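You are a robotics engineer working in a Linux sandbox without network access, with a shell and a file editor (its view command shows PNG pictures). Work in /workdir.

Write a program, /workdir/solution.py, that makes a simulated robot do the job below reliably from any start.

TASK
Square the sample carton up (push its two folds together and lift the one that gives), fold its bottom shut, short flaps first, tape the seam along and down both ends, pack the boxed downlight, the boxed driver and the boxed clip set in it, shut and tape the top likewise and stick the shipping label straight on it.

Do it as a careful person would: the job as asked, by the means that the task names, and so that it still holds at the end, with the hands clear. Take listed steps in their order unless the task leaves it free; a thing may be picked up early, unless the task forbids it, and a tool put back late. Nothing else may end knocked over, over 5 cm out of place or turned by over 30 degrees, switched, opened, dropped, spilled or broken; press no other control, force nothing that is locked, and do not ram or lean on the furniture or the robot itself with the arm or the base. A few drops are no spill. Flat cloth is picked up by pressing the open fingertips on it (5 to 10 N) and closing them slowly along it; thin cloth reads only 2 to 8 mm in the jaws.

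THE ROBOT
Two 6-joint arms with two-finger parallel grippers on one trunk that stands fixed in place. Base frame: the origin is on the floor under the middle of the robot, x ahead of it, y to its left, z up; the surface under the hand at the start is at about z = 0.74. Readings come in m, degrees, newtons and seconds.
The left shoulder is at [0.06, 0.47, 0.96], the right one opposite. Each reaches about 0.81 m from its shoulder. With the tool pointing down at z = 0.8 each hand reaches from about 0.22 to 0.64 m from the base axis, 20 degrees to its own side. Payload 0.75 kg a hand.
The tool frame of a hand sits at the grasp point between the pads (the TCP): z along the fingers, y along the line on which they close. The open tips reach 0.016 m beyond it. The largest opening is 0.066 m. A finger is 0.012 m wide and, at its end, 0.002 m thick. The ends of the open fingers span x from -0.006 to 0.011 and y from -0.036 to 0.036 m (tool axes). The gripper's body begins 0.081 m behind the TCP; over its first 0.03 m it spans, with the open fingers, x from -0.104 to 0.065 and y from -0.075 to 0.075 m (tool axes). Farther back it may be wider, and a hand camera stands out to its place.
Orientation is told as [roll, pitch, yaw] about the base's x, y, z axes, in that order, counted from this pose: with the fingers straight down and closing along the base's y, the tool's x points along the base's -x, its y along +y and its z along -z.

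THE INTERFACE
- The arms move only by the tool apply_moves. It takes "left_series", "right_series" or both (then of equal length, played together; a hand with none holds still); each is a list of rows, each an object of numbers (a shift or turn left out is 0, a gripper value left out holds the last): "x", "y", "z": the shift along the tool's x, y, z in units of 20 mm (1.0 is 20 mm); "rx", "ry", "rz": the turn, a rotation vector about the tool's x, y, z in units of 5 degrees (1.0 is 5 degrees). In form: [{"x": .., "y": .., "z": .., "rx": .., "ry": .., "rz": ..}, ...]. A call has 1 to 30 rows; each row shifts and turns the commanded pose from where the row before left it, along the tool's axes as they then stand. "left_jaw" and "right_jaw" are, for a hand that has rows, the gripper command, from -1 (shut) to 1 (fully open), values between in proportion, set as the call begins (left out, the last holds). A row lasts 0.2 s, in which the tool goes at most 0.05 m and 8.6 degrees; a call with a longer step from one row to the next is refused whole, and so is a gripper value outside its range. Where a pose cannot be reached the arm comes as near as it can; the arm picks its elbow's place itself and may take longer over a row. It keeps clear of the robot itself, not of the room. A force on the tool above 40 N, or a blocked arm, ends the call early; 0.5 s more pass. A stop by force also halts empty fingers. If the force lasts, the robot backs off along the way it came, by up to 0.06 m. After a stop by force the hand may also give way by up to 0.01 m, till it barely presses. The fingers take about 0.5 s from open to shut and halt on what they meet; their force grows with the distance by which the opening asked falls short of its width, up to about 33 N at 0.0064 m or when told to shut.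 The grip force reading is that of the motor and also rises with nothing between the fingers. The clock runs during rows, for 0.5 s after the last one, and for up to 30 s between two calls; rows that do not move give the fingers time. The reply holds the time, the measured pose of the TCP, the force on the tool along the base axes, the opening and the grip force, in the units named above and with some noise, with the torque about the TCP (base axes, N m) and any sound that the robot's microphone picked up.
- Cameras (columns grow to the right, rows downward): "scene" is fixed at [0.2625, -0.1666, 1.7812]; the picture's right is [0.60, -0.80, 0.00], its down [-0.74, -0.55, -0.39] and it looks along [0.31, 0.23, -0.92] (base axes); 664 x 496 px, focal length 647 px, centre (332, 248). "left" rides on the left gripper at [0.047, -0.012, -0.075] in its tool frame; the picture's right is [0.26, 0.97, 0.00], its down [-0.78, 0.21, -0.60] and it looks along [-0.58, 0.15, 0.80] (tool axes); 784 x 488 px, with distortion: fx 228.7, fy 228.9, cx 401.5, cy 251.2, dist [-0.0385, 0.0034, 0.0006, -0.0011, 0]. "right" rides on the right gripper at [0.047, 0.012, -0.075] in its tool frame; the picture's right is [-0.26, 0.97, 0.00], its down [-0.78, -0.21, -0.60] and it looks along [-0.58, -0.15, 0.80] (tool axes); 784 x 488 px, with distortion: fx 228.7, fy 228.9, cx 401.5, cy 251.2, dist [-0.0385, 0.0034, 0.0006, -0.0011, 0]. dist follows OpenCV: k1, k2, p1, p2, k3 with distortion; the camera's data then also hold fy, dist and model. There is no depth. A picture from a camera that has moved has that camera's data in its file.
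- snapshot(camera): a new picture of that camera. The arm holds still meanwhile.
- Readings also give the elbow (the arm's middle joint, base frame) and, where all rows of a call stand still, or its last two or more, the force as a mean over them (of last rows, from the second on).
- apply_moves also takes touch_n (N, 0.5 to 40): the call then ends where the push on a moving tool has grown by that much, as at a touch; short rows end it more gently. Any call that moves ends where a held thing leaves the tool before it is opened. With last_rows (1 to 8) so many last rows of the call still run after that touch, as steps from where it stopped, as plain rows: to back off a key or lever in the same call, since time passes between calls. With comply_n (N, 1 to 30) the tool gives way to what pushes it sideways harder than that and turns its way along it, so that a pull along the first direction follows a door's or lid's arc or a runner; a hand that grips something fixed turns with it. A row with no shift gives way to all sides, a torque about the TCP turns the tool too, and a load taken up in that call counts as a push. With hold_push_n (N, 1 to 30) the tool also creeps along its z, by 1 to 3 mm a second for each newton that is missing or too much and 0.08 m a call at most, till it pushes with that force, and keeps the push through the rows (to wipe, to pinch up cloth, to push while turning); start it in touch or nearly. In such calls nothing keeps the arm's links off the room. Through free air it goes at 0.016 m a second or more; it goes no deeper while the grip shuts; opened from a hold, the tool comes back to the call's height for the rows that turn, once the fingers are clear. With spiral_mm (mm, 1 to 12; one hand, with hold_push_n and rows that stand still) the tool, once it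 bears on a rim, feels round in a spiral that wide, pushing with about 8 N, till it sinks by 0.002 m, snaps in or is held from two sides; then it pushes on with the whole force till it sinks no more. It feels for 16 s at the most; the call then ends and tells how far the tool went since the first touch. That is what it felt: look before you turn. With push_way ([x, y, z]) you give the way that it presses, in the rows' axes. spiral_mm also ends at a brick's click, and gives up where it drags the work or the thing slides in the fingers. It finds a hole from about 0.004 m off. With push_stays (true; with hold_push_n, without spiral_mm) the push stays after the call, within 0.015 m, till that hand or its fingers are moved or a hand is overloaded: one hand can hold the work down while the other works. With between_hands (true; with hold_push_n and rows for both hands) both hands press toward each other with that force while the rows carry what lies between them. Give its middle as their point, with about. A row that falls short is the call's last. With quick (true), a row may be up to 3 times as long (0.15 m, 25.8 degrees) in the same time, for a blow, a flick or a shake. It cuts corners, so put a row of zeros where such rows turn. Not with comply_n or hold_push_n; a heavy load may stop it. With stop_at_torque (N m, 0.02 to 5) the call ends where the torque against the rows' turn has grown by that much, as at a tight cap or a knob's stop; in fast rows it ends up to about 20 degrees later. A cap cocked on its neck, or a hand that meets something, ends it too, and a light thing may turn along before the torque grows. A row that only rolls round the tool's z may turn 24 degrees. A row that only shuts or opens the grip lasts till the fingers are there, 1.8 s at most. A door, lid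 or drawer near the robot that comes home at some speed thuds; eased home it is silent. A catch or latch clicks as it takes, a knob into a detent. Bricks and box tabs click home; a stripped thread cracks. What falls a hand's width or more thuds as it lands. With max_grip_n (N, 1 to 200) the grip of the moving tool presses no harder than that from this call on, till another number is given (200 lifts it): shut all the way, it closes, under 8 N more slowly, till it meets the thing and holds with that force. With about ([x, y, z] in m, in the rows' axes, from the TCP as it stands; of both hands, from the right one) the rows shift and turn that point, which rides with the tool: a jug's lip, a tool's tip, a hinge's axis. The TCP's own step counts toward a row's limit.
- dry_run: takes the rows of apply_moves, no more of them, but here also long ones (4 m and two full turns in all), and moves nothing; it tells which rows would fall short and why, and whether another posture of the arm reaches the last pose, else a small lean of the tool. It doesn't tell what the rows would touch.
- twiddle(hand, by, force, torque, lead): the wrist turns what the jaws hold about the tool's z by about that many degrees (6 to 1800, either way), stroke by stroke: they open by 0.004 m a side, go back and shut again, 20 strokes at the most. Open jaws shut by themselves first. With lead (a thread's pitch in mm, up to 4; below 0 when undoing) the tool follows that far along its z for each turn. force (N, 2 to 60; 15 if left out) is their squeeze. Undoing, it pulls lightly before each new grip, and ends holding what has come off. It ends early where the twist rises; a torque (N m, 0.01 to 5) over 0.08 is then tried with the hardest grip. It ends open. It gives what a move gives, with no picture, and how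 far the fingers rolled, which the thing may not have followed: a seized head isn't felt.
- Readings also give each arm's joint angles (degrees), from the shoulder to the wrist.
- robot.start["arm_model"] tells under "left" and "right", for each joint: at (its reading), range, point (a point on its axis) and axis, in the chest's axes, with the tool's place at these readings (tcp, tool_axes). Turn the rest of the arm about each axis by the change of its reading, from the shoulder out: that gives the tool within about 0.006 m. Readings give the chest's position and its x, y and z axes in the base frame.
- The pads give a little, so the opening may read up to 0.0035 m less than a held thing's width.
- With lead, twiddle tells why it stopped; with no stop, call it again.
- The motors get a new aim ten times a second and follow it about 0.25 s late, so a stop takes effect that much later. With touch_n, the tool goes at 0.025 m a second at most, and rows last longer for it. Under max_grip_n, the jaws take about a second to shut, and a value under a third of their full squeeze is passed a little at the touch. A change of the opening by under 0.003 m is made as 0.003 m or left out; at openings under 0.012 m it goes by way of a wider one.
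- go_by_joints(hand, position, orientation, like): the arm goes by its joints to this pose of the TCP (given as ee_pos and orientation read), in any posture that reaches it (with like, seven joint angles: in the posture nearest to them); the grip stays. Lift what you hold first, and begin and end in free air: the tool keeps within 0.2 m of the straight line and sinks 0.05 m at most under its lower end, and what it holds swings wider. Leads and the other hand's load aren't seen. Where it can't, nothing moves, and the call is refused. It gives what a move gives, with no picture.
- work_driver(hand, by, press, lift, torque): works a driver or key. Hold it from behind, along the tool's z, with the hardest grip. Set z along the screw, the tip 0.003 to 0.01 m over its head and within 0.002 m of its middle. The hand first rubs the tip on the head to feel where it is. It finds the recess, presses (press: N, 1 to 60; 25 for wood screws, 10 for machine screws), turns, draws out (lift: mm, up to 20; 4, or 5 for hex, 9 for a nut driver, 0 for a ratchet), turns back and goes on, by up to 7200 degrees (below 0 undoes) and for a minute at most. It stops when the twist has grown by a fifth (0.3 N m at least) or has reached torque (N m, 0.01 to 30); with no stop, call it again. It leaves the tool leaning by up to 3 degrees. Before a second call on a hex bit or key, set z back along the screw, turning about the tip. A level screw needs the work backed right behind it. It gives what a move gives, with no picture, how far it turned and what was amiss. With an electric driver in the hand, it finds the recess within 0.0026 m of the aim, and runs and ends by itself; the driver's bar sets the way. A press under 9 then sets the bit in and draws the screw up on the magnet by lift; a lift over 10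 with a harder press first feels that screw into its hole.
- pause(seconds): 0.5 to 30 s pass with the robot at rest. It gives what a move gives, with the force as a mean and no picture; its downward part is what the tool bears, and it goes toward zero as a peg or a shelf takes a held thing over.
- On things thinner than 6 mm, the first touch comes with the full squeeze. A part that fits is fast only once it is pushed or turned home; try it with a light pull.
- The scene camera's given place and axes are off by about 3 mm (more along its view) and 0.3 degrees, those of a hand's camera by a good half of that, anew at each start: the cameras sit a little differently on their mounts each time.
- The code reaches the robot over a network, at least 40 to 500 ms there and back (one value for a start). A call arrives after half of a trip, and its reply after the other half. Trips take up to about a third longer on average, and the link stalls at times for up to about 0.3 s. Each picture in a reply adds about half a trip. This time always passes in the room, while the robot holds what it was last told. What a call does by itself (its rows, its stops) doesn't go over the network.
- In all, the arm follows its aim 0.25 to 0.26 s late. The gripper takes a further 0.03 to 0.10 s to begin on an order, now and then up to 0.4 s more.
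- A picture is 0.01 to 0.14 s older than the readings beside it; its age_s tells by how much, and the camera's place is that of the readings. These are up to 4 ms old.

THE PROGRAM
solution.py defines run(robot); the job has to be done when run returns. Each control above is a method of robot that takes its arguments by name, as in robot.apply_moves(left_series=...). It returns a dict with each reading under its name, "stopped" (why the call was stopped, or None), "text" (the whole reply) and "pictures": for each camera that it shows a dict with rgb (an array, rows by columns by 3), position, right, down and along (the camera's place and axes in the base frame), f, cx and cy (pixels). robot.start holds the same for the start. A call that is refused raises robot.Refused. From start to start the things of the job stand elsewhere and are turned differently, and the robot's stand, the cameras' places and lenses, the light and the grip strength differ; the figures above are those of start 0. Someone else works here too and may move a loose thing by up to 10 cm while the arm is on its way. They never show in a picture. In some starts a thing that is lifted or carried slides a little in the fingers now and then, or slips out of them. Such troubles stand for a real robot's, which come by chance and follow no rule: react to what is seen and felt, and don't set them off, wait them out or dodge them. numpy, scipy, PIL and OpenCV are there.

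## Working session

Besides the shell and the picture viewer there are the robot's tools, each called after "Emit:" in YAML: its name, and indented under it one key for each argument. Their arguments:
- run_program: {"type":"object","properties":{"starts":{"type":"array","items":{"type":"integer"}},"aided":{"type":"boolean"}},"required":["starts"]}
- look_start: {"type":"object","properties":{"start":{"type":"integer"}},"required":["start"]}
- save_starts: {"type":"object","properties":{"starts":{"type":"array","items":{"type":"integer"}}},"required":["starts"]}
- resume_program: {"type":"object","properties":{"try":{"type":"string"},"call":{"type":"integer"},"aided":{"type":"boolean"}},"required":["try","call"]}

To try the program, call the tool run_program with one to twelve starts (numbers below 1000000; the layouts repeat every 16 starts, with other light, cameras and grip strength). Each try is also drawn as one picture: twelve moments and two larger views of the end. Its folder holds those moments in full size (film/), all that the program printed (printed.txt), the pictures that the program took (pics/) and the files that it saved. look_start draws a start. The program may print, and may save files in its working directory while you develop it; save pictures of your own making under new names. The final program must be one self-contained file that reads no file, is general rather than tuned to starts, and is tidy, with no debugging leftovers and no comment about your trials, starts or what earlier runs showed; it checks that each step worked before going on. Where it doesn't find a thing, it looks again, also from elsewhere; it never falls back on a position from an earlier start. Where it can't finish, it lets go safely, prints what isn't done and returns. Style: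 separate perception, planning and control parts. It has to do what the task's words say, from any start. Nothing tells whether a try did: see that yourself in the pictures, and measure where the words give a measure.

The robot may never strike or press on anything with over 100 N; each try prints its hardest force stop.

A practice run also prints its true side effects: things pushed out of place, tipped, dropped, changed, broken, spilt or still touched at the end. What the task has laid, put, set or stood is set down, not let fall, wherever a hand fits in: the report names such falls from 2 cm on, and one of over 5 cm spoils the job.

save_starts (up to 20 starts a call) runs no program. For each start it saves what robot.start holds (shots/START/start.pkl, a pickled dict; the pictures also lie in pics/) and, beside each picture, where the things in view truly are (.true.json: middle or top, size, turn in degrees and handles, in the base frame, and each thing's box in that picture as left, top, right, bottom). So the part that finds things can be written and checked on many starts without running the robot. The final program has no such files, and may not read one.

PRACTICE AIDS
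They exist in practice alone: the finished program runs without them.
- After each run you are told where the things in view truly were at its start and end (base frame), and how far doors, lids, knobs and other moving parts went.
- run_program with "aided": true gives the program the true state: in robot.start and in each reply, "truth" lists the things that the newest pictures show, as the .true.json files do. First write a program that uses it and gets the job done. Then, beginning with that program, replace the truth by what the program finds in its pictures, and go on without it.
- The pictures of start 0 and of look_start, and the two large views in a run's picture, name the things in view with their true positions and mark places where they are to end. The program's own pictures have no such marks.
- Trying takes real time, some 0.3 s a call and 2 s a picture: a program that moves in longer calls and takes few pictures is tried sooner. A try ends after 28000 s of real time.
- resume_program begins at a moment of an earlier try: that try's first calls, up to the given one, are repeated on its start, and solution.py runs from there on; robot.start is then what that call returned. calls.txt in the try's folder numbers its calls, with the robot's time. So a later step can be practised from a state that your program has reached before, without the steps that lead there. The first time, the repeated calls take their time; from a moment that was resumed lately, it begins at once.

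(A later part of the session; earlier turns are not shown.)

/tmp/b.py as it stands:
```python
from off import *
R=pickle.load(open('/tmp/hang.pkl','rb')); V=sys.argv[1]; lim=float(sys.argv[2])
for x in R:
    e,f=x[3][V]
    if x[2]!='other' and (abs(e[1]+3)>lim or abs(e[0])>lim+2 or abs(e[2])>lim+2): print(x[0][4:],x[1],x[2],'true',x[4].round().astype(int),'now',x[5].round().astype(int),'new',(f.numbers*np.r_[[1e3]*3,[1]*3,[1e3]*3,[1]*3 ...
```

```bash
cd /workdir; grep -l "right hand): the held thing left\|not in the hand\|has slid in" runs/*/log.txt | while read f; do echo "== $f"; grep -A6 "right hand): the held thing left" $f | grep -v "^.*TEXT\|HEARD" | cut -c1-210 | head -8; done 2>/dev/null | head -120; sed -n 186,208p dev/src/20_shapes.py
```

```text
== runs/060_start11/log.txt
137/278 STOPPED stopped in row 17 (right hand): the held thing left the tool; the commanded pose is now the measured one
137/278 EXC   File "/workdir/dev/prog.py", line 1763, in overbend
    rig.move(right=there, speed=0.03)
    ~~~~~~~~^^^^^^^^^^^^^^^^^^^^^^^^^
  File "/workdir/dev/prog.py", line 1449, in move
    self.check(self.call("apply_moves", **series), arms)
    ~~~~~~~~~~^^^^^^^^^^^^^^^^^^^^^^^^^^^^^^^^^^^^^^^^^^
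--
== runs/070_start11/log.txt
246/574 STOPPED stopped in row 25 (right hand): the held thing left the tool; the commanded pose is now the measured one
246/574 EXC   File "/workdir/dev/prog.py", line 2037, in take_gun
    rig.move(right=lift.rollers(), speed=0.1)
    ~~~~~~~~^^^^^^^^^^^^^^^^^^^^^^^^^^^^^^^^^
  File "/workdir/dev/prog.py", line 1611, in move
    self.check(self.call("apply_moves", **series), arms)
    ~~~~~~~~~~^^^^^^^^^^^^^^^^^^^^^^^^^^^^^^^^^^^^^^^^^^
--
== runs/090_start17/log.txt
812/1801 STOPPED stopped in row 20 (right hand): the held thing left the tool; the commanded pose is now the measured one
812/1801 TROUBLE Trouble a move was stopped: stopped in row 20 (right hand): the held thing left the tool; the commanded pose is now the measured one tape_seam:2613 take_gun:2525 move:1902 play:1920 check:1927
812/1801      l [342 -27 854] miss [-10  -8   3   0   0  -1] F [-2  2  6] op 66 q [ 66  30  91 -30  33  60] | r [ 593 -520  778] miss [0 0 0 0 0 0] F [ 2 -1  0] op 0 q [ -21   33  107 -119  -88  -22] |
818/1811 ELSEWHERE carton right 4/4 doubt 10.4 [4]
829/1830 C seen 242/246 doubt 0.2 [249] est [388 -41 794] yaw 149.8 th 87 up [90 90 90 91] | true [388 -42 792] yaw 150.1 top [  0   0 100] bb=90 bt=86 fb=90 ft=82 lb=90 lt=90 rb=90 rt=90 th=88
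832/1831 T est [ 570. -328.  769.] -88 red tape gun [ 571 -329  769] yaw -89.0 tilt 0
832/1831    lift 7 7 -20 -inf
832/1831 TROUBLE OutOfReach the tape gun lies so that it cannot be taken tape_seam:2613 take_gun:2514 plan_gun_lift:2508
== runs/091_start0/log.txt
== runs/091_start3/log.txt
== runs/091_start4/log.txt
212/423 STOPPED stopped in row 3 (right hand): the held thing left the tool; the commanded pose is now the measured one
217/434 C over est [391 -80 787] yaw 90.6 th 31 up [0 0 0 0] | true [373 150 802] yaw 94.0 top [100   7   0] th=43
217/434      l [ 390  297 1032] miss [ 3  2  9 -1 -1  1] F [ 1  0 -2] op 0 q [ 10  -5 104  33  77   4] | r [389  -3 856] miss [ 0 -1 -4 -1  0  0] F [-1 -4  2] op 52 q [51 38 73 13 55 41] |
228/496 ELSEWHERE carton right 49/230 doubt 10.5 [-84, -77, -87, -87, -48, -63, -59, -41]
239/516 C seen 379/442 doubt 0.3 [-199, -197, -202, -185, -154, 49, -125, 347] est [381 146 790] yaw 93.9 th 33 up [0 0 0 0] | true [373 144 790] yaw 94.1 top [100   7   0] th=33
239/516    slide 0.0
249/547 C square est [381 146 790] yaw 93.9 th 33 up [0 0 0 0] | true [367 216 833] yaw 94.1 top [100   7   0] th=87
== runs/091_start8/log.txt
193/356 STOPPED stopped in row 4 (right hand): the held thing left the tool; the commanded pose is now the measured one
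196/359 C square est [390 -84 786] yaw 92.7 th 30 up [0 0 0 0] | true [390  -8 837] yaw 93.0 top [100   5  -1] th=86
196/359      l [383 114 743] miss [2 1 2 0 0 0] F [1 0 1] op 0 q [ 34  38 113  87  33 -42] | r [ 392 -117  914] miss [ 0  7  7  1 -1  0] F [-1 -2 -1] op 46 q [ 30  17 106  59  48  -8] |
199/365 STOPPED stopped in row 8 (right hand): the held thing left the tool; the commanded pose is now the measured one
203/374 C over est [390 -84 786] yaw 92.7 th 30 up [0 0 0 0] | true [384 149 802] yaw 92.6 top [100   5   0] th=43
203/374      l [ 374  290 1031] miss [ 1  1 10 -1 -2  0] F [ 0  0 -2] op 0 q [ 13  -8 108  29  72   9] | r [385  -7 855] miss [-2  1 -3 -1  0  0] F [-3 -6  0] op 50 q [49 37 74 20 54 39] |
214/434 C seen 263/281 doubt 0.2 [-80, -78, -94, -90, -22, 123, 254, -32] est [383 143 791] yaw 92.4 th 34 up [0 0 0 0] | true [385 144 791] yaw 92.9 top [100   5  -1] th=33
214/434    slide 0.0
== runs/095_start1/log.txt
364/768 STOPPED stopped in row 4 (right hand): the held thing left the tool; the commanded pose is now the measured one
365/769 TROUBLE Trouble a move was stopped: stopped in row 4 (right hand): the held thing left the tool; the commanded pose is now the measured one seal:2588 tape_seam:2742 tape_wall:2679 press_on_wall:2667 mov
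365/769      l [340 -29 936] miss [-8 -6  1  0  0 -1] F [ 0 -3 10] op 66 q [ 67  24  84 -23  46  54] | r [442 -67 942] miss [0 0 0 0 0 0] F [ 0 -1 -1] op 0 q [ 26  24  95 -52 -42  82] |
377/789 C seen 102/113 doubt 0.5 [81, 85, 94, 96, 82] [(259, 511), (104, 915), (365, 413), (-628, 932)] est [380 -37 876] yaw 152.7 th 92 up [90 90 54 55] | true [379 -36 876] yaw 152.8 top [   0    0 -100] bb=
385/806 C first est [380 -37 876] yaw 152.7 th 92 up [90 90 54 55] | true [379 -38 876] yaw 153.4 top [   0    0 -100] bb=88 fb=53 lb=94 rb=93 th=88
385/806      l [343  -8 962] miss [-9 -4  1  0 -1 -2] F [-2  0 20] op 62 q [ 47  15 113 113  30 -52] |
392/822 C longs est [380 -37 876] yaw 152.7 th 92 up [90 90 54 55] | true [380 -36 876] yaw 153.0 top [   0    0 -100] bb=90 bt=3 fb=90 ft=-2 lb=94 rb=93 th=88
392/822      l [334 -27 935] miss [-10  -8   3   0   0  -2] F [-2 -1 15] op 65 q [ 68  24  85 -25  46  57] | r [357 -62 933] miss [-1  1  0  0  0  0] F [2 2 7] op 0 q [ 50  11 106  23  31  31] |
== runs/095_start2/log.txt
222/363 STOPPED stopped in row 4 (right hand): the held thing left the tool; the commanded pose is now the measured one
228/375 C over est [380 -89 786] yaw 90.4 th 30 up [0 0 0 0] | true [377  43 803] yaw 90.9 top [100   2   0] th=135
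228/375      l [ 377  285 1030] miss [ 0  1  9 -1 -2  1] F [ 1 -1 -2] op 0 q [ 14  -7 107  30  73   8] | r [378 -12 859] miss [-1  1  0  0  0  1] F [-4 -6  4] op 50 q [49 34 79 18 53 36] |
239/435 C seen 244/251 doubt 0.3 [240, 240, 46, 31] [(0, 0)] est [380  -6 828] yaw 91.2 th 94 up [0 0 0 0] | true [377  45 804] yaw 90.9 top [100   2   0] th=135
240/437 === MARK before standing it up
249/464 C tumble 2 est [380  -6 828] yaw 91.2 th 94 up [0 0 0 0] | true [385 -42 876] yaw 90.7 top [   0    0 -100] th=89
249/464      l [426  86 878] miss [1 2 2 0 0 0] F [-3 18  4] op 66 q [ 26  40 107 -73 -70  33] | r [ 426 -164  879] miss [ 1 -1  3  0  0  0] F [ -4 -15   5] op 0 q [  14   37  114   99   78 -138] |
== runs/095_start7/log.txt
594/1199 STOPPED stopped in row 13 (right hand): the held thing left the tool; the commanded pose is now the measured one
594/1199 TROUBLE Trouble a move was stopped: stopped in row 13 (right hand): the held thing left the tool; the commanded pose is now the measured one return_gun:2632 put_gun_back:2650 move:1970 play:1987 check:
594/1199      r [ 410 -537  942] miss [0 0 0 0 0 0] F [0 0 0] op 0 q [ -44   23  113 -115  -95  -16] |
601/1209 C seen 239/254 doubt 0.2 [231] [] est [387 -49 876] yaw 152.5 th 93 up [90 90 90 90] | true [389 -48 876] yaw 152.9 top [   0    0 -100] bb=90 fb=90 ft=2 lb=94 rb=94 th=88
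604/1209 T est [ 561. -554.  769.] 108 red tape gun [ 534 -684 1030] yaw -58.0 tilt 98
607/1209 T est [ 547. -481.  769.] -86 red tape gun [ 534 -684 1030] yaw -58.0 tilt 98
607/1209    lift 13 7 -20 -2.1048232770353934
607/1209 TROUBLE OutOfReach the tape gun lies so that it cannot be taken return_gun:2631 take_gun:2609 plan_gun_lift:2603
== runs/097_start1/log.txt
== runs/099_start15/log.txt
== runs/099_start17/log.txt
404/925 STOPPED stopped in row 12 (right hand): the held thing left the tool; the commanded pose is now the measured one
404/925 TROUBLE Trouble a move was stopped: stopped in row 12 (right hand): the held thing left the tool; the commanded pose is now the measured one return_gun:2716 put_gun_back:2736 move:2021 play:2038 check:2
404/925      r [ 483 -432 1063] miss [0 0 0 0 0 0] F [-1  2  1] op 0 q [-24   3 120 -93 -78   0] |
412/937 C seen 151/162 doubt 0.4 [145, 109, 121, 82, 146] [(-1398, 1405), (-757, 774), (0, 0)] est [387 -42 876] yaw 150.8 th 92 up [90 90 90 90] | true [387 -44 876] yaw 151.7 top [   0    0 -100] bb=90 bt=2 f
415/937 ELSEWHERE tape gun right 151/162 doubt 0.4 [145, 109, 121, 82, 146] [(-1398, 1405), (-757, 774), (0, 0)]
426/983 ELSEWHERE tape gun left 151/162 doubt 0.4 [145, 109, 121, 82, 146] [(-1398, 1405), (-757, 774), (0, 0)]
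437/1030 TROUBLE Trouble the tape gun is not to be seen return_gun:2718 slide_gun:2672 see_gun:2268 search:2232
437/1030     
== runs/099_start34/log.txt
136/252 STOPPED stopped in row 4 (right hand): the held thing left the tool; the commanded pose is now the measured one
136/252 TROUBLE Trouble a move was stopped: stopped in row 4 (right hand): the held thing left the tool; the commanded pose is now the measured one make_room:2344 <genexpr>:2344 hand_over:2370 transfer:2394 pic
136/252      r [565 -37 815] miss [0 0 0 0 0 0] F [ 0 -1  0] op 0 q [ 39  47  71  10  23 -17] |
144/263 C seen 304/304 doubt 0.2 [304] [] est [ 378 -102  747] yaw 90.0 th 2 up [0 0 0 0] | true [ 375 -104  747] yaw 90.0 top [100   0   0] th=2
147/263 T est [479. 298. 761.] 150 boxed downlight [477 297 761] yaw -30.0 tilt 0
147/263 T est [572. -32. 756.] 45 boxed driver [569 -34 758] yaw 44.0 tilt 2
147/263 T est [258. 216. 755.] 0 boxed clip set [256 215 755] yaw 180.0 tilt 0
150/263 C flat est [ 378 -102  746] yaw 90.1 th 2 up [0 0 0 0] | true [ 375 -104  747] yaw 90.0 top [100   0   0] th=2
== runs/099_start38/log.txt
== runs/099_start7/log.txt
1337/2564 STOPPED stopped in row 14 (right hand): the held thing left the tool; the commanded pose is now the measured one
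1337/2564 TROUBLE Trouble a move was stopped: stopped in row 14 (right hand): the held thing left the tool; the commanded pose is now the measured one return_gun:2716 put_gun_back:2736 move:2021 play:2038 check
1337/2564      r [ 435 -542 1061] miss [0 0 0 0 0 0] F [0 0 1] op 0 q [ -45    6  113 -104  -93   10] |
1345/2576 C seen 222/231 doubt 0.2 [217, 186, 221, 188, 217] [(-240, 283), (-182, 186), (-425, 471), (0, 0)] est [386 -42 794] yaw 150.1 th 92 up [90 90 90 90] | true [389 -41 792] yaw 150.0 top [  0   0 100] b
1348/2576 T est [ 676. -571.  769.] 180 red tape gun [ 363 -240 1062] yaw -47.0 tilt 88
1348/2576 TROUBLE OutOfReach the tape gun lies so that it cannot be taken return_gun:2718 slide_gun:2678
1348/2576     
1351/2576 C seen 228/234 doubt 0.2 [225] [] est [386 -42 794] yaw 150.0 th 92 up [90 90 91 90] | true [389 -41 792] yaw 150.0 top [  0   0 100] bb=90 bt=90 fb=90 ft=90 lb=90 lt=90 rb=90 rt=90 th=91
def lying_box(size, x, y, yaw, floor=TABLE):
    return Box(standing(x, y, floor + size[2] / 2, yaw), np.array(size))


# The tape gun about the middle of its bulk: x from handle to roller, y toward the roll, z across the tape.
GUN_HALF_WIDTH = 0.029
GUN_GRIP = Frame([-0.05, -0.0162, -0.008], turn(Z, 180) @ DOWN)
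ROLLER, ROLLER_RADIUS = np.array([0.1425, -0.0515, 0.0]), 0.011
ROLL, ROLL_RADIUS, HUB_RADIUS, TAPE_HALF = (0.0365, 0.0102), 0.053, 0.036, 0.025
GUN_HANDLE = Solids([block([-0.152, -0.0264, -0.0147], [-0.024, -0.006, 0.0147])])
GUN_HUBS = [Solids(disc(*ROLL, HUB_RADIUS, z - 0.0005, z + 0.0005, 12)) for z in (TAPE_HALF, -TAPE_HALF)]
GUN_ROLL = Solids(disc(*ROLL, ROLL_RADIUS, -TAPE_HALF, TAPE_HALF, 12))
GUN_TAPE = GUN_ROLL + Solids(disc(*ROLLER[:2], ROLLER_RADIUS, -TAPE_HALF, TAPE_HALF, 4) + [
    ([0.114, -0.0002, 0.0], turn(Z, -50.2), [0.0576, 0.0003, TAPE_HALF])])
GUN_BULK = GUN_HANDLE + GUN_ROLL + Solids([block([-0.03, -0.03, -0.029], [0.09, 0.01, 0.025]),
                                           block([0.09, -0.063, -0.029], [0.154, -0.015, 0.027])])


def hanging(slip):
    """The gun against where it would be if ideally held, after a shift along its axes and a turn about the grip."""
    return Frame(GUN_GRIP.origin, spin(slip[3:])) @ Frame(slip[:3] - GUN_GRIP.origin)
```

```bash
cd /workdir; time ./py dev/t_hang5.py 099 095; ./py /tmp/b.py A 9 | cut -c1-220
```

```text
far    now  58 mean [-1.1  0.7 -1.1] sd [2.4 2.6 1.6] y range -6 6 
far    A    58 mean [-0.3 -1.2 -1.5] sd [2.4 5.2 3.7] y range -33 6 share 0.70
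far    B    58 mean [-0.6 -1.6 -1.4] sd [2.3 4.7 3.8] y range -30 5 share 0.70
Pfar   now  58 mean [-4.3 -3.5 -3.3] sd [6.  9.5 4.7] y range -36 7 
Pfar   A    58 mean [-2.5 -4.  -3.3] sd [ 6.1 10.   5.6] y range -33 9 share 0.60
Pfar   B    58 mean [-2.2 -3.6 -2.9] sd [5.7 7.8 5.4] y range -27 6 share 0.60
top0   now  63 mean [-1.7  2.5 -0.5] sd [2.3 5.3 1.5] y range -5 25 
top0   A    63 mean [-2.8 -1.6 -1.2] sd [2.6 4.2 3.3] y range -21 9 share 0.59
top0   B    63 mean [-2.9 -2.2 -1.2] sd [2.5 3.8 4. ] y range -17 8 share 0.58
top1   now  65 mean [-2.2  2.  -0.1] sd [2.6 7.2 1.7] y range -16 26 
top1   A    65 mean [-3.  -1.9 -0.6] sd [1.8 3.2 1.5] y range -8 9 share 0.54
top1   B    65 mean [-2.9 -2.2 -0.5] sd [1.8 3.7 1.5] y range -11 8 share 0.55
near   now  82 mean [-0.6  1.7  1.5] sd [3.7 7.  4.3] y range -22 22 
near   A    82 mean [-1.3 -4.2  2.1] sd [3.3 5.7 3.8] y range -23 15 share 0.50
near   B    82 mean [-1.1 -4.9  2.3] sd [2.6 5.4 3. ] y range -25 7 share 0.51
Pnear  now  78 mean [-0.8  0.2  2.4] sd [3.  6.6 3.7] y range -24 22 
Pnear  A    78 mean [-0.7 -5.1  1.8] sd [2.2 4.9 2.4] y range -25 5 share 0.59
Pnear  B    78 mean [-0.5 -5.7  1.6] sd [2.  4.8 2.1] y range -23 5 share 0.60
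start14 596 Pfar true [ 6  3 -2 -4  5 18] now [ 6  2 -3 -4 -4 12] new [ 6  0 -3 -4 -4 11  0  0  0  0  0  0] 0.57 [-20 -27 -13] [-22 -28 -15]
start14 628 Pfar true [20  3  1 -3 14 15] now [18  3 -2 -3  9 11] new [18 -1  1 -3  9 11  0  0  0  0  1  0] 0.54 [-10 -15  -8] [-15 -22 -12]
start15 904 Pnear true [  8   3   4   3   6 -18] now [ 12  -3   5   2   5 -18] new [ 12  -1   6  -1   5 -18   0  -1   1   0   1   0] 0.52 [-3 -4  9] [  0 -13   4]
start15 1057 near true [ 12   4   4   2   4 -13] now [  9  -2   6   2   2 -13] new [ 14  -1   6  -1   3 -13   0  -1  -1   0   1   0] 0.50 [-9 -8  3] [ -3 -13   3]
start15 1067 Pnear true [ 13   5   4   3   4 -21] now [ 15  -4   5   4   3 -21] new [ 16  -1   6  -2   5 -21   0  -1  -2   0   2   0] 0.43 [-4 -2  9] [  0 -13   4]
start17 310 far true [ 3  1  6 -7 -2 -1] now [ 2  0  0 -7 -3  0] new [ 2  1 -1 -7 -3  0  1  0  1  0  0  0] 0.78 [2 5 0] [2 6 1]
start17 320 Pfar true [ 5  0  6 -4 -1  9] now [ 3  0  0 -4 -1  9] new [ 3  0 -1 -4 -1  9  1  1  1  0  0  0] 0.70 [ 1  5 -1] [ 0  7 -1]
start17 478 near true [ 1 -1 -4 -6 -2  0] now [ 2  0  6 -1 -5  8] new [ 2  1  0 -4 -7  8  1  4 -2  1  0  1] 0.38 [ 16 -22 -19] [ 15 -23 -15]
start21 465 near true [ 0  1 -1 -7 -5 -1] now [ 0 -1 -6  3 -1  6] new [-2  1  0 -8  1  7  0  2 -1  0  0  0] 0.33 [ 14  22 -15] [ 15  15 -19]
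start21 484 near true [  0   0   0  -2  -9 -12] now [  1   1   1  -1  -8 -12] new [ -3   1  -1  -7  -3 -11   0   3  -1   0   0   1] 0.48 [1 2 1] [ 0 14  0]
start42 336 Pfar true [11 -3 -4 -1 11  8] now [ 9  0 -8  0 10  8] new [10 -2 -6  0 10  8 -1  1  5  0 -1 -1] 0.68 [ 3  2 -2] [ 2  7 -1]
start42 716 Pfar true [ 0 -3 -1 -2  5  8] now [ 1 -2 -2 -2  4  7] new [ 1 -1 -3 -2  5  7 -2  2  4  0  0  0] 0.73 [-2  0  0] [ 0  9 -1]
start42 745 top1 true [ 4 -3  0  0  6  1] now [ 3  0 -3  0  6  0] new [ 4  0 -3  0  7  0 -1  2  4  0  0  0] 0.61 [-1  4 -1] [-2  9 -1]
start8 744 near true [  5   6  -4   1   9 -13] now [  7  -1   1  -2   9 -13] new [  7   0   2  -3   9 -13   0  -4   3   0   2   0] 0.53 [-4 -6  7] [ -3 -12   5]
start8 768 Ptop1 true [  8   6  -4   2   6 -15] now [  9  -2   1   0   5 -16] new [  9   1   2   0   5 -16   1  -4   5  -1   2   0] 0.56 [-6 -9 11] [ -3 -13   4]
start1 744 Pfar true [ 9 -2  5 -4  5 15] now [ 7  1  1 -3 -1 11] new [ 8  0  2 -4 -2 10  1  0  1  0  0  0] 0.52 [-10 -16 -11] [-12 -20  -9]
start14 752 Pfar true [ 5  0  0 -4  8 18] now [ 7  0 -2 -3 -2 12] new [ 7  0 -2 -4 -2 12 -1 -1 -1  0  0  0] 0.55 [-21 -30 -13] [-20 -33 -13]
start14 775 Pfar true [13  0  3 -6 14 18] now [14  0  2 -1  5 12] new [14 -1  2 -1  5 12 -1 -1  0  0  1  0] 0.53 [-20 -29 -13] [-18 -31 -13]
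start14 793 Pfar true [18  0  4 -6 17 18] now [16 -1  4  0  8 12] new [17 -1  2 -3  8 12  0 -1 -1  0  1  0] 0.45 [-21 -31 -15] [-18 -33 -13]
start17 340 top0 true [ 7  0  6 -2  7  0] now [6 0 0 0 7 0] new [ 6  0 -1  0  7  1  0  2  1  0  0  1] 0.73 [-2  5 -2] [-3  9 -1]
start21 360 near true [ 3  1 -2 -2  2  1] now [ 2  2 -2  0  3  0] new [ 4  1  0 -2 -1 -1 -1 -1  0  0  1  0] 0.55 [-3  4  0] [ -5 -14   4]
start21 785 Pnear true [  3   2   0   0   8 -10] now [  7  -1   2  -4   2 -12] new [  7   0   2  -1   3 -11   0  -1   1   0   1   0] 0.55 [ -3 -24   8] [ -1 -20   6]
start21 789 near true [  4   2  -1  -1   8 -10] now [ 7  6 -2 10  4 -9] new [  7   0   1  -2   4 -11   0  -1   1   0   1   0] 0.60 [ 7 -2 -3] [ -1 -19   5]
start21 797 Pnear true [  4   3   0   0   8 -10] now [  6   8   1  15   5 -10] new [  8   0   2  -2   2 -12   0   0   2   0   1   0] 0.51 [ 5  3 -3] [ -1 -25   4]
start34 426 far true [32  1  1 -3  4 -3] now [30  0 -1  3  2 -3] new [ 9 -4 -2 -9 -4 -6  1  1 -1  0  1  0] 0.36 [-2  0 -3] [-12 -33 -26]
start34 443 Pfar true [35  1  0 -1  4 13] now [32 -2 -3  1  2 12] new [13 -4 -3 -4 -4  9  1  1 -1  0  1  0] 0.37 [-6 -4 -6] [ -7 -33 -31]
start34 456 top0 true [39  1  0  0  5  0] now [36  0 -2  8  3  0] new [13 -3 -2 -4  1 -1  1  2 -2  0  0  0] 0.36 [-4 -1 -2] [-17 -21 -24]
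start34 603 near true [ 18   4   2   4   7 -14] now [ 18   1   3   5   6 -14] new [ 17  -2   3  -1   6 -14  -1  -3   0   0   3   0] 0.55 [-3 -3  2] [ -5 -20  -1]
start34 613 Pnear true [ 19   4   3   4   7 -16] now [ 19   1   4   4   6 -16] new [ 19  -2   3  -2   7 -16   0  -3   0   0   3   0] 0.46 [-2 -3  2] [ -2 -17  -1]
start35 366 near true [ 4 -2  2 -4  1  0] now [ 7  1  1 -4 -2 -2] new [ 7  1  3 -3 -1 -2  0  2 -1  0  2  0] 0.45 [-1 -9  3] [ -2 -13   4]
real	3m33.491s
user	6m29.065s
sys	0m1.395s
```

```bash
cd /workdir; sed -n '/^def shadow/,$p' dev/src/30_perception.py | sed -n '1,/^def fit_held_gun/p'
```

```text
def shadow(solids, eye, height, middle, radius=None):
    """What the solids cover on the top view at a height, seen from the eye, in cells round the middle."""
    cells = []
    for centre, axes, half in solids.blocks():
        rays = centre + (CORNERS * half) @ axes.T - eye
        spots = eye + rays * ((height - eye[2]) / np.minimum(rays[:, 2:], -0.03))
        cells.append(np.clip((spots - middle)[:, 1::-1] / CELL, -90, 90))
    radius = radius or int(np.abs(cells).max()) + 8
    image = np.zeros((2 * radius + 1, 2 * radius + 1), np.uint8)
    for spots in cells:
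        cv2.fillConvexPoly(image, cv2.convexHull(np.rint((spots + radius) * 8).astype(np.int32)), 1, shift=3)
    return image


def peaks(scores, yaws, count):
    """The x, y and yaw of the highest scores on the top view, well apart from each other."""
    places = []
    while len(places) < count and scores.max() > 0:
        k, i, j = np.unravel_index(scores.argmax(), scores.shape)
        places.append(np.array([PLAN_X[i], PLAN_Y[j], yaws[k]]))
        scores[:, np.hypot(*(GRID - places[-1][:2]).T).T < 0.05] = 0
    return places


def cover_score(plan, solids, eye, height, middle):
    """For each cell: how well the solids, moved there from the middle, cover what the plan holds."""
    inside = shadow(solids, eye, height, middle)
    rim = cv2.dilate(inside, np.ones((7, 7), np.uint8)) - inside
    core = cv2.erode(inside, np.ones((9, 9), np.uint8))
    return cv2.filter2D(plan, -1, (inside - 0.7 * core - rim).astype(np.float32), borderType=cv2.BORDER_CONSTANT)


def evidence(view, colour, height):
    share, sure = view.layer(colour)
    return view.plan((2 * share - 1) * sure, height)


def search_table(views, colours, shape, height, yaws, count):
    """The likeliest places of a low thing, from a top view in which the steepest looks count most."""
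    steep = [(1 + ((GRID - view.frame.origin[:2]) ** 2).sum(2) / (view.frame.origin[2] - height) ** 2) ** -3
             * view.plan(view.clear, height) for view in views]
    plans = [(sum(weight * evidence(view, colour, height) for view, weight in zip(views, steep))
              / (sum(steep) + 0.05)).astype(np.float32) for colour in colours]
    scores = [sum(cover_score(plan, solids, 100 * Z, height, ZERO) for plan, solids in zip(plans, shape([0, 0, yaw])))
              for yaw in yaws]
    return peaks(np.array(scores) * (np.abs(GRID[..., 0] - 0.47) < 0.27), yaws, count)


def search_near(views, colours, shape, height, yaws, near, within, count=1):
    """The likeliest places of a thing near a given one, from its outline as each camera would see it."""
    middle = np.r_[near[:2], height]
    plans = [(view.frame.origin, k, evidence(view, colour, height)) for view in views for k, colour in enumerate(colours)]
    scores = []
    for yaw in yaws:
        parts = shape([*near[:2], yaw])
        scores.append(sum(cover_score(plan, parts[k], eye, height, middle) for eye, k, plan in plans))
    scores = np.array(scores)
    scores[:, np.hypot(*(GRID - near[:2]).T).T > within] = 0
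    return peaks(scores, yaws, count)


# ======================================================================================
# Perception: where the hands and the cameras truly are
# ======================================================================================

class Calibration:
    """Each arm's joint offsets, foot and camera mount, the scene camera's error, and the cameras' colours."""
    ARM_SPREAD = [2, 0.6, 0.6, 3, 2, 4] + [0.003] * 3 + [0.0016] * 3 + [0.18] * 3
    SCENE_SPREAD = [0.004] * 3 + [0.3] * 3
    SPREAD = np.array(ARM_SPREAD * 2 + SCENE_SPREAD + [0.5] * 3)
    CAMERAS = HANDS + ("scene",)

    def __init__(self, numbers=None):
        self.numbers = np.zeros(len(self.SPREAD)) if numbers is None else numbers
        self.tints = {}

    def of_arm(self, hand):
        """Joint offsets, shift of the foot, error of the camera's mount."""
        first = HANDS.index(hand) * len(self.ARM_SPREAD)
        return np.split(self.numbers[first:first + len(self.ARM_SPREAD)], [6, 9])

    def true_tcp(self, hand, joints):
        offsets, foot, _ = self.of_arm(hand)
        return Posture(hand, joints + offsets).tcp.shifted(foot)

    def camera_frame(self, view):
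        if view.camera == "scene":
            return view.given.nudged(self.numbers[-9:-3])
        joints = view.arms[view.camera][0]
        mount = Posture(view.camera, joints).tcp.inverse() @ view.given
        return self.true_tcp(view.camera, joints) @ mount.nudged(self.of_arm(view.camera)[2])

    def edge_bias(self, view):
        return self.numbers[-3:][self.CAMERAS.index(view.camera)]

    def correct(self, view):
        view.frame, view.bias = self.camera_frame(view), self.edge_bias(view)
        left, right = (arm_solids(hand, joints + self.of_arm(hand)[0], opening).placed(Frame(self.of_arm(hand)[1]))
                       for hand, (joints, opening) in view.arms.items())
        view.clear = 1 - view.covered(left + right)
        view.set_tint(self.tints[view.camera] if view.camera in self.tints else view.guess_tint())
        return view

    def learn_tints(self, views):
        for camera in {view.camera for view in views}:
            self.tints[camera] = np.nanmedian([view.guess_tint() for view in views if view.camera == camera], 0)


def aim_camera(view, solids):
    """Moves a view's camera till the solids of card fit its picture; gives the edges that it then finds."""
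    layer, start, change = view.layer(CARD), view.frame, np.zeros(6)
    for reach in (40, 25, 12, 6, 4):
        view.frame = start.nudged(change)
        edges = Edges(view, layer, solids, reach)
        change, _ = robust_fit(lambda c: edges.misses(solids, start.nudged(c)), change, np.zeros(6),
                               np.array([0.01] * 3 + [3.0] * 3), max(0.5, reach / 8))
    return edges


def calibrate(calibration, views, place):
    """Fits the calibration and the flat carton's x, y and yaw together, to views of that carton.

    Gives the carton's place and, for each view, the share of the outline that then fits.
    """
    def misses(values):
        trial, solids = Calibration(values[3:]), flat_carton(*values[:3]).solids()
        return np.concatenate([found.misses(solids, trial.camera_frame(found.view)) + found.view.bias
                               - trial.edge_bias(found.view) for found in edges])

    calibration.learn_tints(views)
    prior, spread = np.r_[place, np.zeros(len(Calibration.SPREAD))], np.r_[0.02, 0.02, 3.0, Calibration.SPREAD]
    numbers = np.r_[place, calibration.numbers]
    edges = [aim_camera(calibration.correct(view), flat_carton(*place).solids()) for view in views]
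    for noise, reach in ((3.0, 8), (0.8, 4), (0.4, 4)):
        numbers, _ = robust_fit(misses, numbers, prior, spread, noise)
        calibration.numbers, solids = numbers[3:], flat_carton(*numbers[:3]).solids()
        edges = [Edges(calibration.correct(view), view.layer(CARD), solids, reach) for view in views]
    return numbers[:3], [(np.abs(found.misses(solids)) < 1.5).sum() / max(found.expected, 30) for found in edges]


# ======================================================================================
# Perception: the things
# ======================================================================================

BOX_COLOURS = {"downlight": WHITE, "driver": BLUE, "clip set": YELLOW}
GUN_COLOURS = [RED, HUB, HUB, TAPE]


def nearest_views(views, point, count=7):
    return sorted((view for view in views if view.sees(point)[0]),
                  key=lambda view: norm(view.frame.origin - point) + 1.0 * (not view.shows(point)))[:count]


def fit_place(views, colours, shape, height, place, screen=None, lenient=False):
    """The fit of x, y and yaw from a rough place, or None where the pictures do not bear it out."""
    views = nearest_views(views, np.r_[place[:2], height])
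    reaches, slack = ((12, 8, 6), 0.004) if lenient else ((12, 6, 4), 0.0018)
    fit = views and fit_outline(views, colours, shape, place, [0.012, 0.012, 6], reaches, screen, slack)
    return fit if fit and fit.share > 0.65 and fit.matched >= 15 and fit.doubt[:2].max() < 0.003 else None


def locate(views, colours, shapes, height, yaws, near=None, screen=None):
    """Finds a thing on the table, near a place or anywhere. It may lie in several ways, each with its shape.

    Gives the number of the way and the thing's x, y and yaw, or None.
    """
    def guesses(shape):
        for spot in search_table(views, colours, shape, height, yaws, 5) if near is None else [near]:
            yield spot
            close = nearest_views(views, np.r_[spot[:2], height], 3)
            yield from close and search_near(close, colours, shape, height, yaws, spot, 0.06 if near is None else 0.14)

    found = []
    for way, shape in enumerate(shapes):
        for guess in guesses(shape):
            fit = fit_place(views, colours, shape, height, guess, screen, lenient=near is not None)
            if fit:
                DEV.fit = fit if not found or fit.share > max(found)[0] else DEV.fit  #dev
                found.append((fit.share, way, tuple(fit.numbers)))
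                if fit.share > 0.85:
                    return way, fit.numbers
    return (max(found)[1], np.array(max(found)[2])) if found else None


def flat_shape(place):
    return [flat_carton(*place).solids()]


def guess_flat_carton(views):
    """Roughly the flat carton's x, y and yaw, from views whose cameras are not yet known well."""
    found = find_flat_carton([view for view in views if view.camera == "scene"])
    return search_table(views, [CARD], flat_shape, TABLE, np.arange(30, 151, 4), 1)[0] if found is None else found


def find_flat_carton(views, near=None, screen=None):
    """The flat carton's x, y and yaw, or None."""
    found = locate(views, [CARD], [flat_shape], TABLE, np.arange(30, 151, 4), near, screen)
    return found and found[1]


def find_box(views, name, papers, near=None, floor=TABLE, screen=None):
    """The named box where it lies, on a broad or on a narrow side, or None. A white one does not show against papers."""
    if BOX_COLOURS[name] is WHITE:
        views = [view.blind_to(papers) for view in views]
    length, wide, high = BOX_SIZES[name]
    sizes = [(length, wide, high), (length, high, wide)]
    shapes = [lambda v, size=size: [lying_box(size, *v, floor).solids()] for size in sizes]
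    found = locate(views, [BOX_COLOURS[name]], shapes, floor + 0.8 * high, np.arange(0, 180, 9), near, screen)
    return found and lying_box(sizes[found[0]], *found[1], floor)


def gun_parts(frame):
    return [part.placed(frame) for part in [GUN_HANDLE, *GUN_HUBS, GUN_ROLL]]


def find_gun(views, near=None, screen=None):
    """The frame of the tape gun where it lies on the table, on either side, or None."""
    shapes = [lambda v, over=over: gun_parts(lying_gun(*v, over)) for over in (False, True)]
    found = locate(views, GUN_COLOURS, shapes, TABLE + 0.045, np.arange(-180, 180, 8), near, screen)
    return found and lying_gun(*found[1], found[0])


def find_label(views):
    """The frame of the label on its feeder, or None. It is the white patch with the dark feeder round it."""
    height, yaws = TABLE + FEEDER_HEIGHT, np.arange(-60, 61, 6)
    paper = sum(view.plan(view.layer(PAPER)[0] * view.clear, height) for view in views)
    dark = sum(view.plan((view.light < 0.55 * view.level) * view.clear, height) for view in views)
    scores = []
    for yaw in yaws:
        white, feeder = (shadow(part.placed(standing(0, 0, height, yaw)), 100 * Z, height, ZERO, 32).astype(np.float32)
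                         for part in (LABEL, FEEDER))
        scores.append(cv2.filter2D(paper, -1, white) * cv2.filter2D(dark, -1, feeder * (1 - white)))
    for place in peaks(np.array(scores), yaws, 5):
        fit = fit_place(views, [PAPER], lambda v: [LABEL.placed(standing(*v[:2], height, v[2]))], height, place)
        DEV.fit = fit  #dev
        if fit:
            return standing(*fit.numbers[:2], height, fit.numbers[2])
    return None


def fit_held_label(views, held, droops, screen):
    """The frame of the pinched third of the label, from where it should be, or None."""
    def slid(numbers):
        return held @ Frame([*numbers[:2], 0], turn(Z, numbers[2]))

    fits = [fit_outline(views, [PAPER], lambda v: [drooping_label(slid(v), v[3:])], [0, 0, yaw, *droops],
                        [0.005, 0.005, 6, 3, 3], screen=screen) for yaw in (0, 12, -12)]
    fit = max(fits, key=lambda fit: fit.merit)
    DEV.log("   held label", fit.numbers * [1e3, 1e3, 1, 1, 1], fit.matched, fit.expected)  #dev
    return slid(fit.numbers) if fit.share > 0.5 and fit.matched >= 15 else None


def find_laid_label(views, near, screen):
    """The frame of the label where it lies flat, near a given frame, or None."""
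    height = near.origin[2]
    found = locate(views, [PAPER], [lambda v: [LABEL.placed(standing(*v[:2], height, v[2]))]], height,
                   near.yaw + np.arange(-30, 31, 6), np.r_[near.origin[:2], near.yaw], screen)
    return found and standing(*found[1][:2], height, found[1][2])


def find_table(views):
    """The table's front edge (x), its left edge (y), and a frame at the foot of the leaflet that stands on it."""
    votes = np.zeros(GRID.shape[:2])
    for view in views:
        table = view.bare_table() | (view.layer(CARD)[0] > 0.6)
        votes += view.plan(np.where(table, 1.0, -0.5 * (view.light > 0.5 * view.level) - 0.02) * view.clear, TABLE)
    table = cv2.medianBlur((votes > 0).astype(np.uint8), 5) > 0
    front = PLAN_X[np.argmax(table[:, np.abs(PLAN_Y) < 0.35].mean(1) > 0.5)]
    left = PLAN_Y[::-1][np.argmax(table[np.abs(PLAN_X - 0.48) < 0.18].mean(0)[::-1] > 0.4)]
    yaws, scores = np.arange(-20, 21, 1.5), []
    for yaw in yaws:
        before, behind = (shadow(Solids([block([x, -LEAFLET_HALF, 0], [x + 0.012, LEAFLET_HALF, 0])]).placed(
            standing(0, 0, TABLE, yaw)), 100 * Z, TABLE, ZERO, 56).astype(np.float32) for x in (-0.014, 0.002))
        scores.append(cv2.filter2D(table.astype(np.float32), -1, before / before.sum() - behind / behind.sum()))
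    x, y, yaw = peaks(np.array(scores) * (GRID[..., 0] > 0.5), yaws, 1)[0]
    return front, left, standing(x, y, TABLE, yaw)


def carton_numbers(carton):
    """The numbers by which a carton is fitted, x, y and yaw first; their spread; and what makes a carton of them."""
    def upright(x, y, yaw, corner, *upper):
        return upright_carton(x, y, yaw, corner, upper, carton.closed_below)

    if carton.lies:
        return np.r_[carton.ground.origin[:2], carton.ground.yaw + 90, carton.corner], [0.012, 0.012, 6, 12], lying_carton
    return (np.r_[carton.frame.origin[:2], carton.frame.yaw, carton.corner, carton.upper],
            np.r_[0.012, 0.012, 6, 3, np.where(carton.upper > 85, 2, 6)], upright)


def looks_likelier(views, solids, others):
    """Whether the views clearly show card where only these solids would be, or none where only the others would."""
    gain = area = 0.0
    for view in views:
        share, sure = view.layer(CARD)
        here, there = view.covered(solids), view.covered(others)
        for sign, only in ((1, here > there), (-1, there > here)):
            only = cv2.erode(only.astype(np.uint8), np.ones((4, 4), np.uint8)) * sure
            gain, area = gain + sign * (only * (2 * share - 1)).sum(), area + only.sum()
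    DEV.gains = getattr(DEV, "gains", []) + [(int(gain), int(area))]  #dev
    return gain > 40 + 0.15 * area


def find_carton(views, guesses, screen):
    """The carton that fits the views, from guesses of how it stands, the likeliest first; or None."""
    def fitted(guess, searching):
        numbers, spread, make = carton_numbers(guess)
        places = [numbers[:3]]
        if searching:
            places += search_near(views, [CARD], lambda place: [make(*place, *numbers[3:]).solids()],
                                  guess.frame.origin[2], numbers[2] + np.arange(-32, 33, 4), numbers, 0.13)
        fit = max((fit_outline(views, [CARD], lambda values: [make(*values).solids()], np.r_[place, numbers[3:]], spread,
                               (14, 8, 5, 4), screen, 0.0025) for place in places), key=lambda fit: fit.merit)
        return fit, make(*fit.numbers)

    DEV.gains = []  #dev
    for searching in (False, True):
        found = [fitted(guess, searching) for guess in guesses]
        best = max(fit.merit for fit, _ in found)
        (fit, carton), *rivals = [option for option in found if option[0].merit >= best - 0.3 * abs(best)]
        for other_fit, other in rivals:
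            if looks_likelier(views, other.solids(), carton.solids()):
                fit, carton = other_fit, other
        if fit.share > 0.8:
            break
    DEV.fits = "%d/%d doubt %.1f %s %s" % (fit.matched, fit.expected, fit.doubt[:2].max() * 1000, [int(f[0].merit) for f in found], DEV.gains)  #dev
    return carton if fit.share > 0.6 and fit.matched >= 40 and fit.doubt[:2].max() < 0.0015 else None


def shown_at(view, image, points, screen):
    """What an image made from the view holds at these points; masked where the view does not show them."""
    eye, at = view.frame.origin, view.project(points).T[::-1]
    shown = view.sees(points) & (screen.hits(eye, points - eye) > 1) & (map_coordinates(view.clear, at, order=0) > 0)
    return np.ma.array(map_coordinates(image, at, order=1), mask=~shown)


def seen_inside(views, carton, name):
    """How much of a box is to be seen in the open carton, as a share of its top."""
    length, width, height = BOX_SIZES[name]
    grid = itertools.product(np.arange(-LENGTH / 2, LENGTH / 2, CELL), np.arange(-WIDTH / 2, WIDTH / 2, CELL))
    points = carton.frame.at([(x, y, height - SHORT_HINGE) for x, y in grid])
    shares = [shown_at(view, view.layer(BOX_COLOURS[name])[0], points, carton.solids()) for view in views]
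    return max((share.filled(0) > 0.6).sum() for share in shares) * CELL ** 2 / (length * width)


def seam_spots(part):
    """Points along the middle of a part of the seam, in the carton's frame."""
    if part == TOP:
        return np.array([[x, 0.0, LID + 0.001] for x in np.arange(-0.11, 0.111, 0.01)])
    return np.array([[part * (END + 0.001), 0.0, LID - down] for down in (0.012, 0.031, 0.05)])


def bare_parts(views, carton, screen):
    """The parts of the seam with a spot that is seen to be hardly more orange than the card beside it."""
    def orange(view, spots, aside):
        across = [carton.frame.at(spots + y * Y) for y in np.r_[aside, np.negative(aside)]]
        return np.ma.median(np.ma.stack([shown_at(view, view.chroma.sum(2), points, screen) for points in across]), 0)

    def contrasts(spots):
        seen = [orange(view, spots, (0.006, 0.012)) - orange(view, spots, (0.04, 0.05)) for view in views]
        return np.ma.median(np.ma.stack(seen), 0)

    DEV.log("   seam", *[(contrasts(seam_spots(part)) * 100).filled(-99).astype(int) for part in SEAM_PARTS])  #dev
    return [part for part in SEAM_PARTS if (contrasts(seam_spots(part)) < 0.18).filled(False).any()]


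def fit_held_gun(close, afar, ideal, hang):
```

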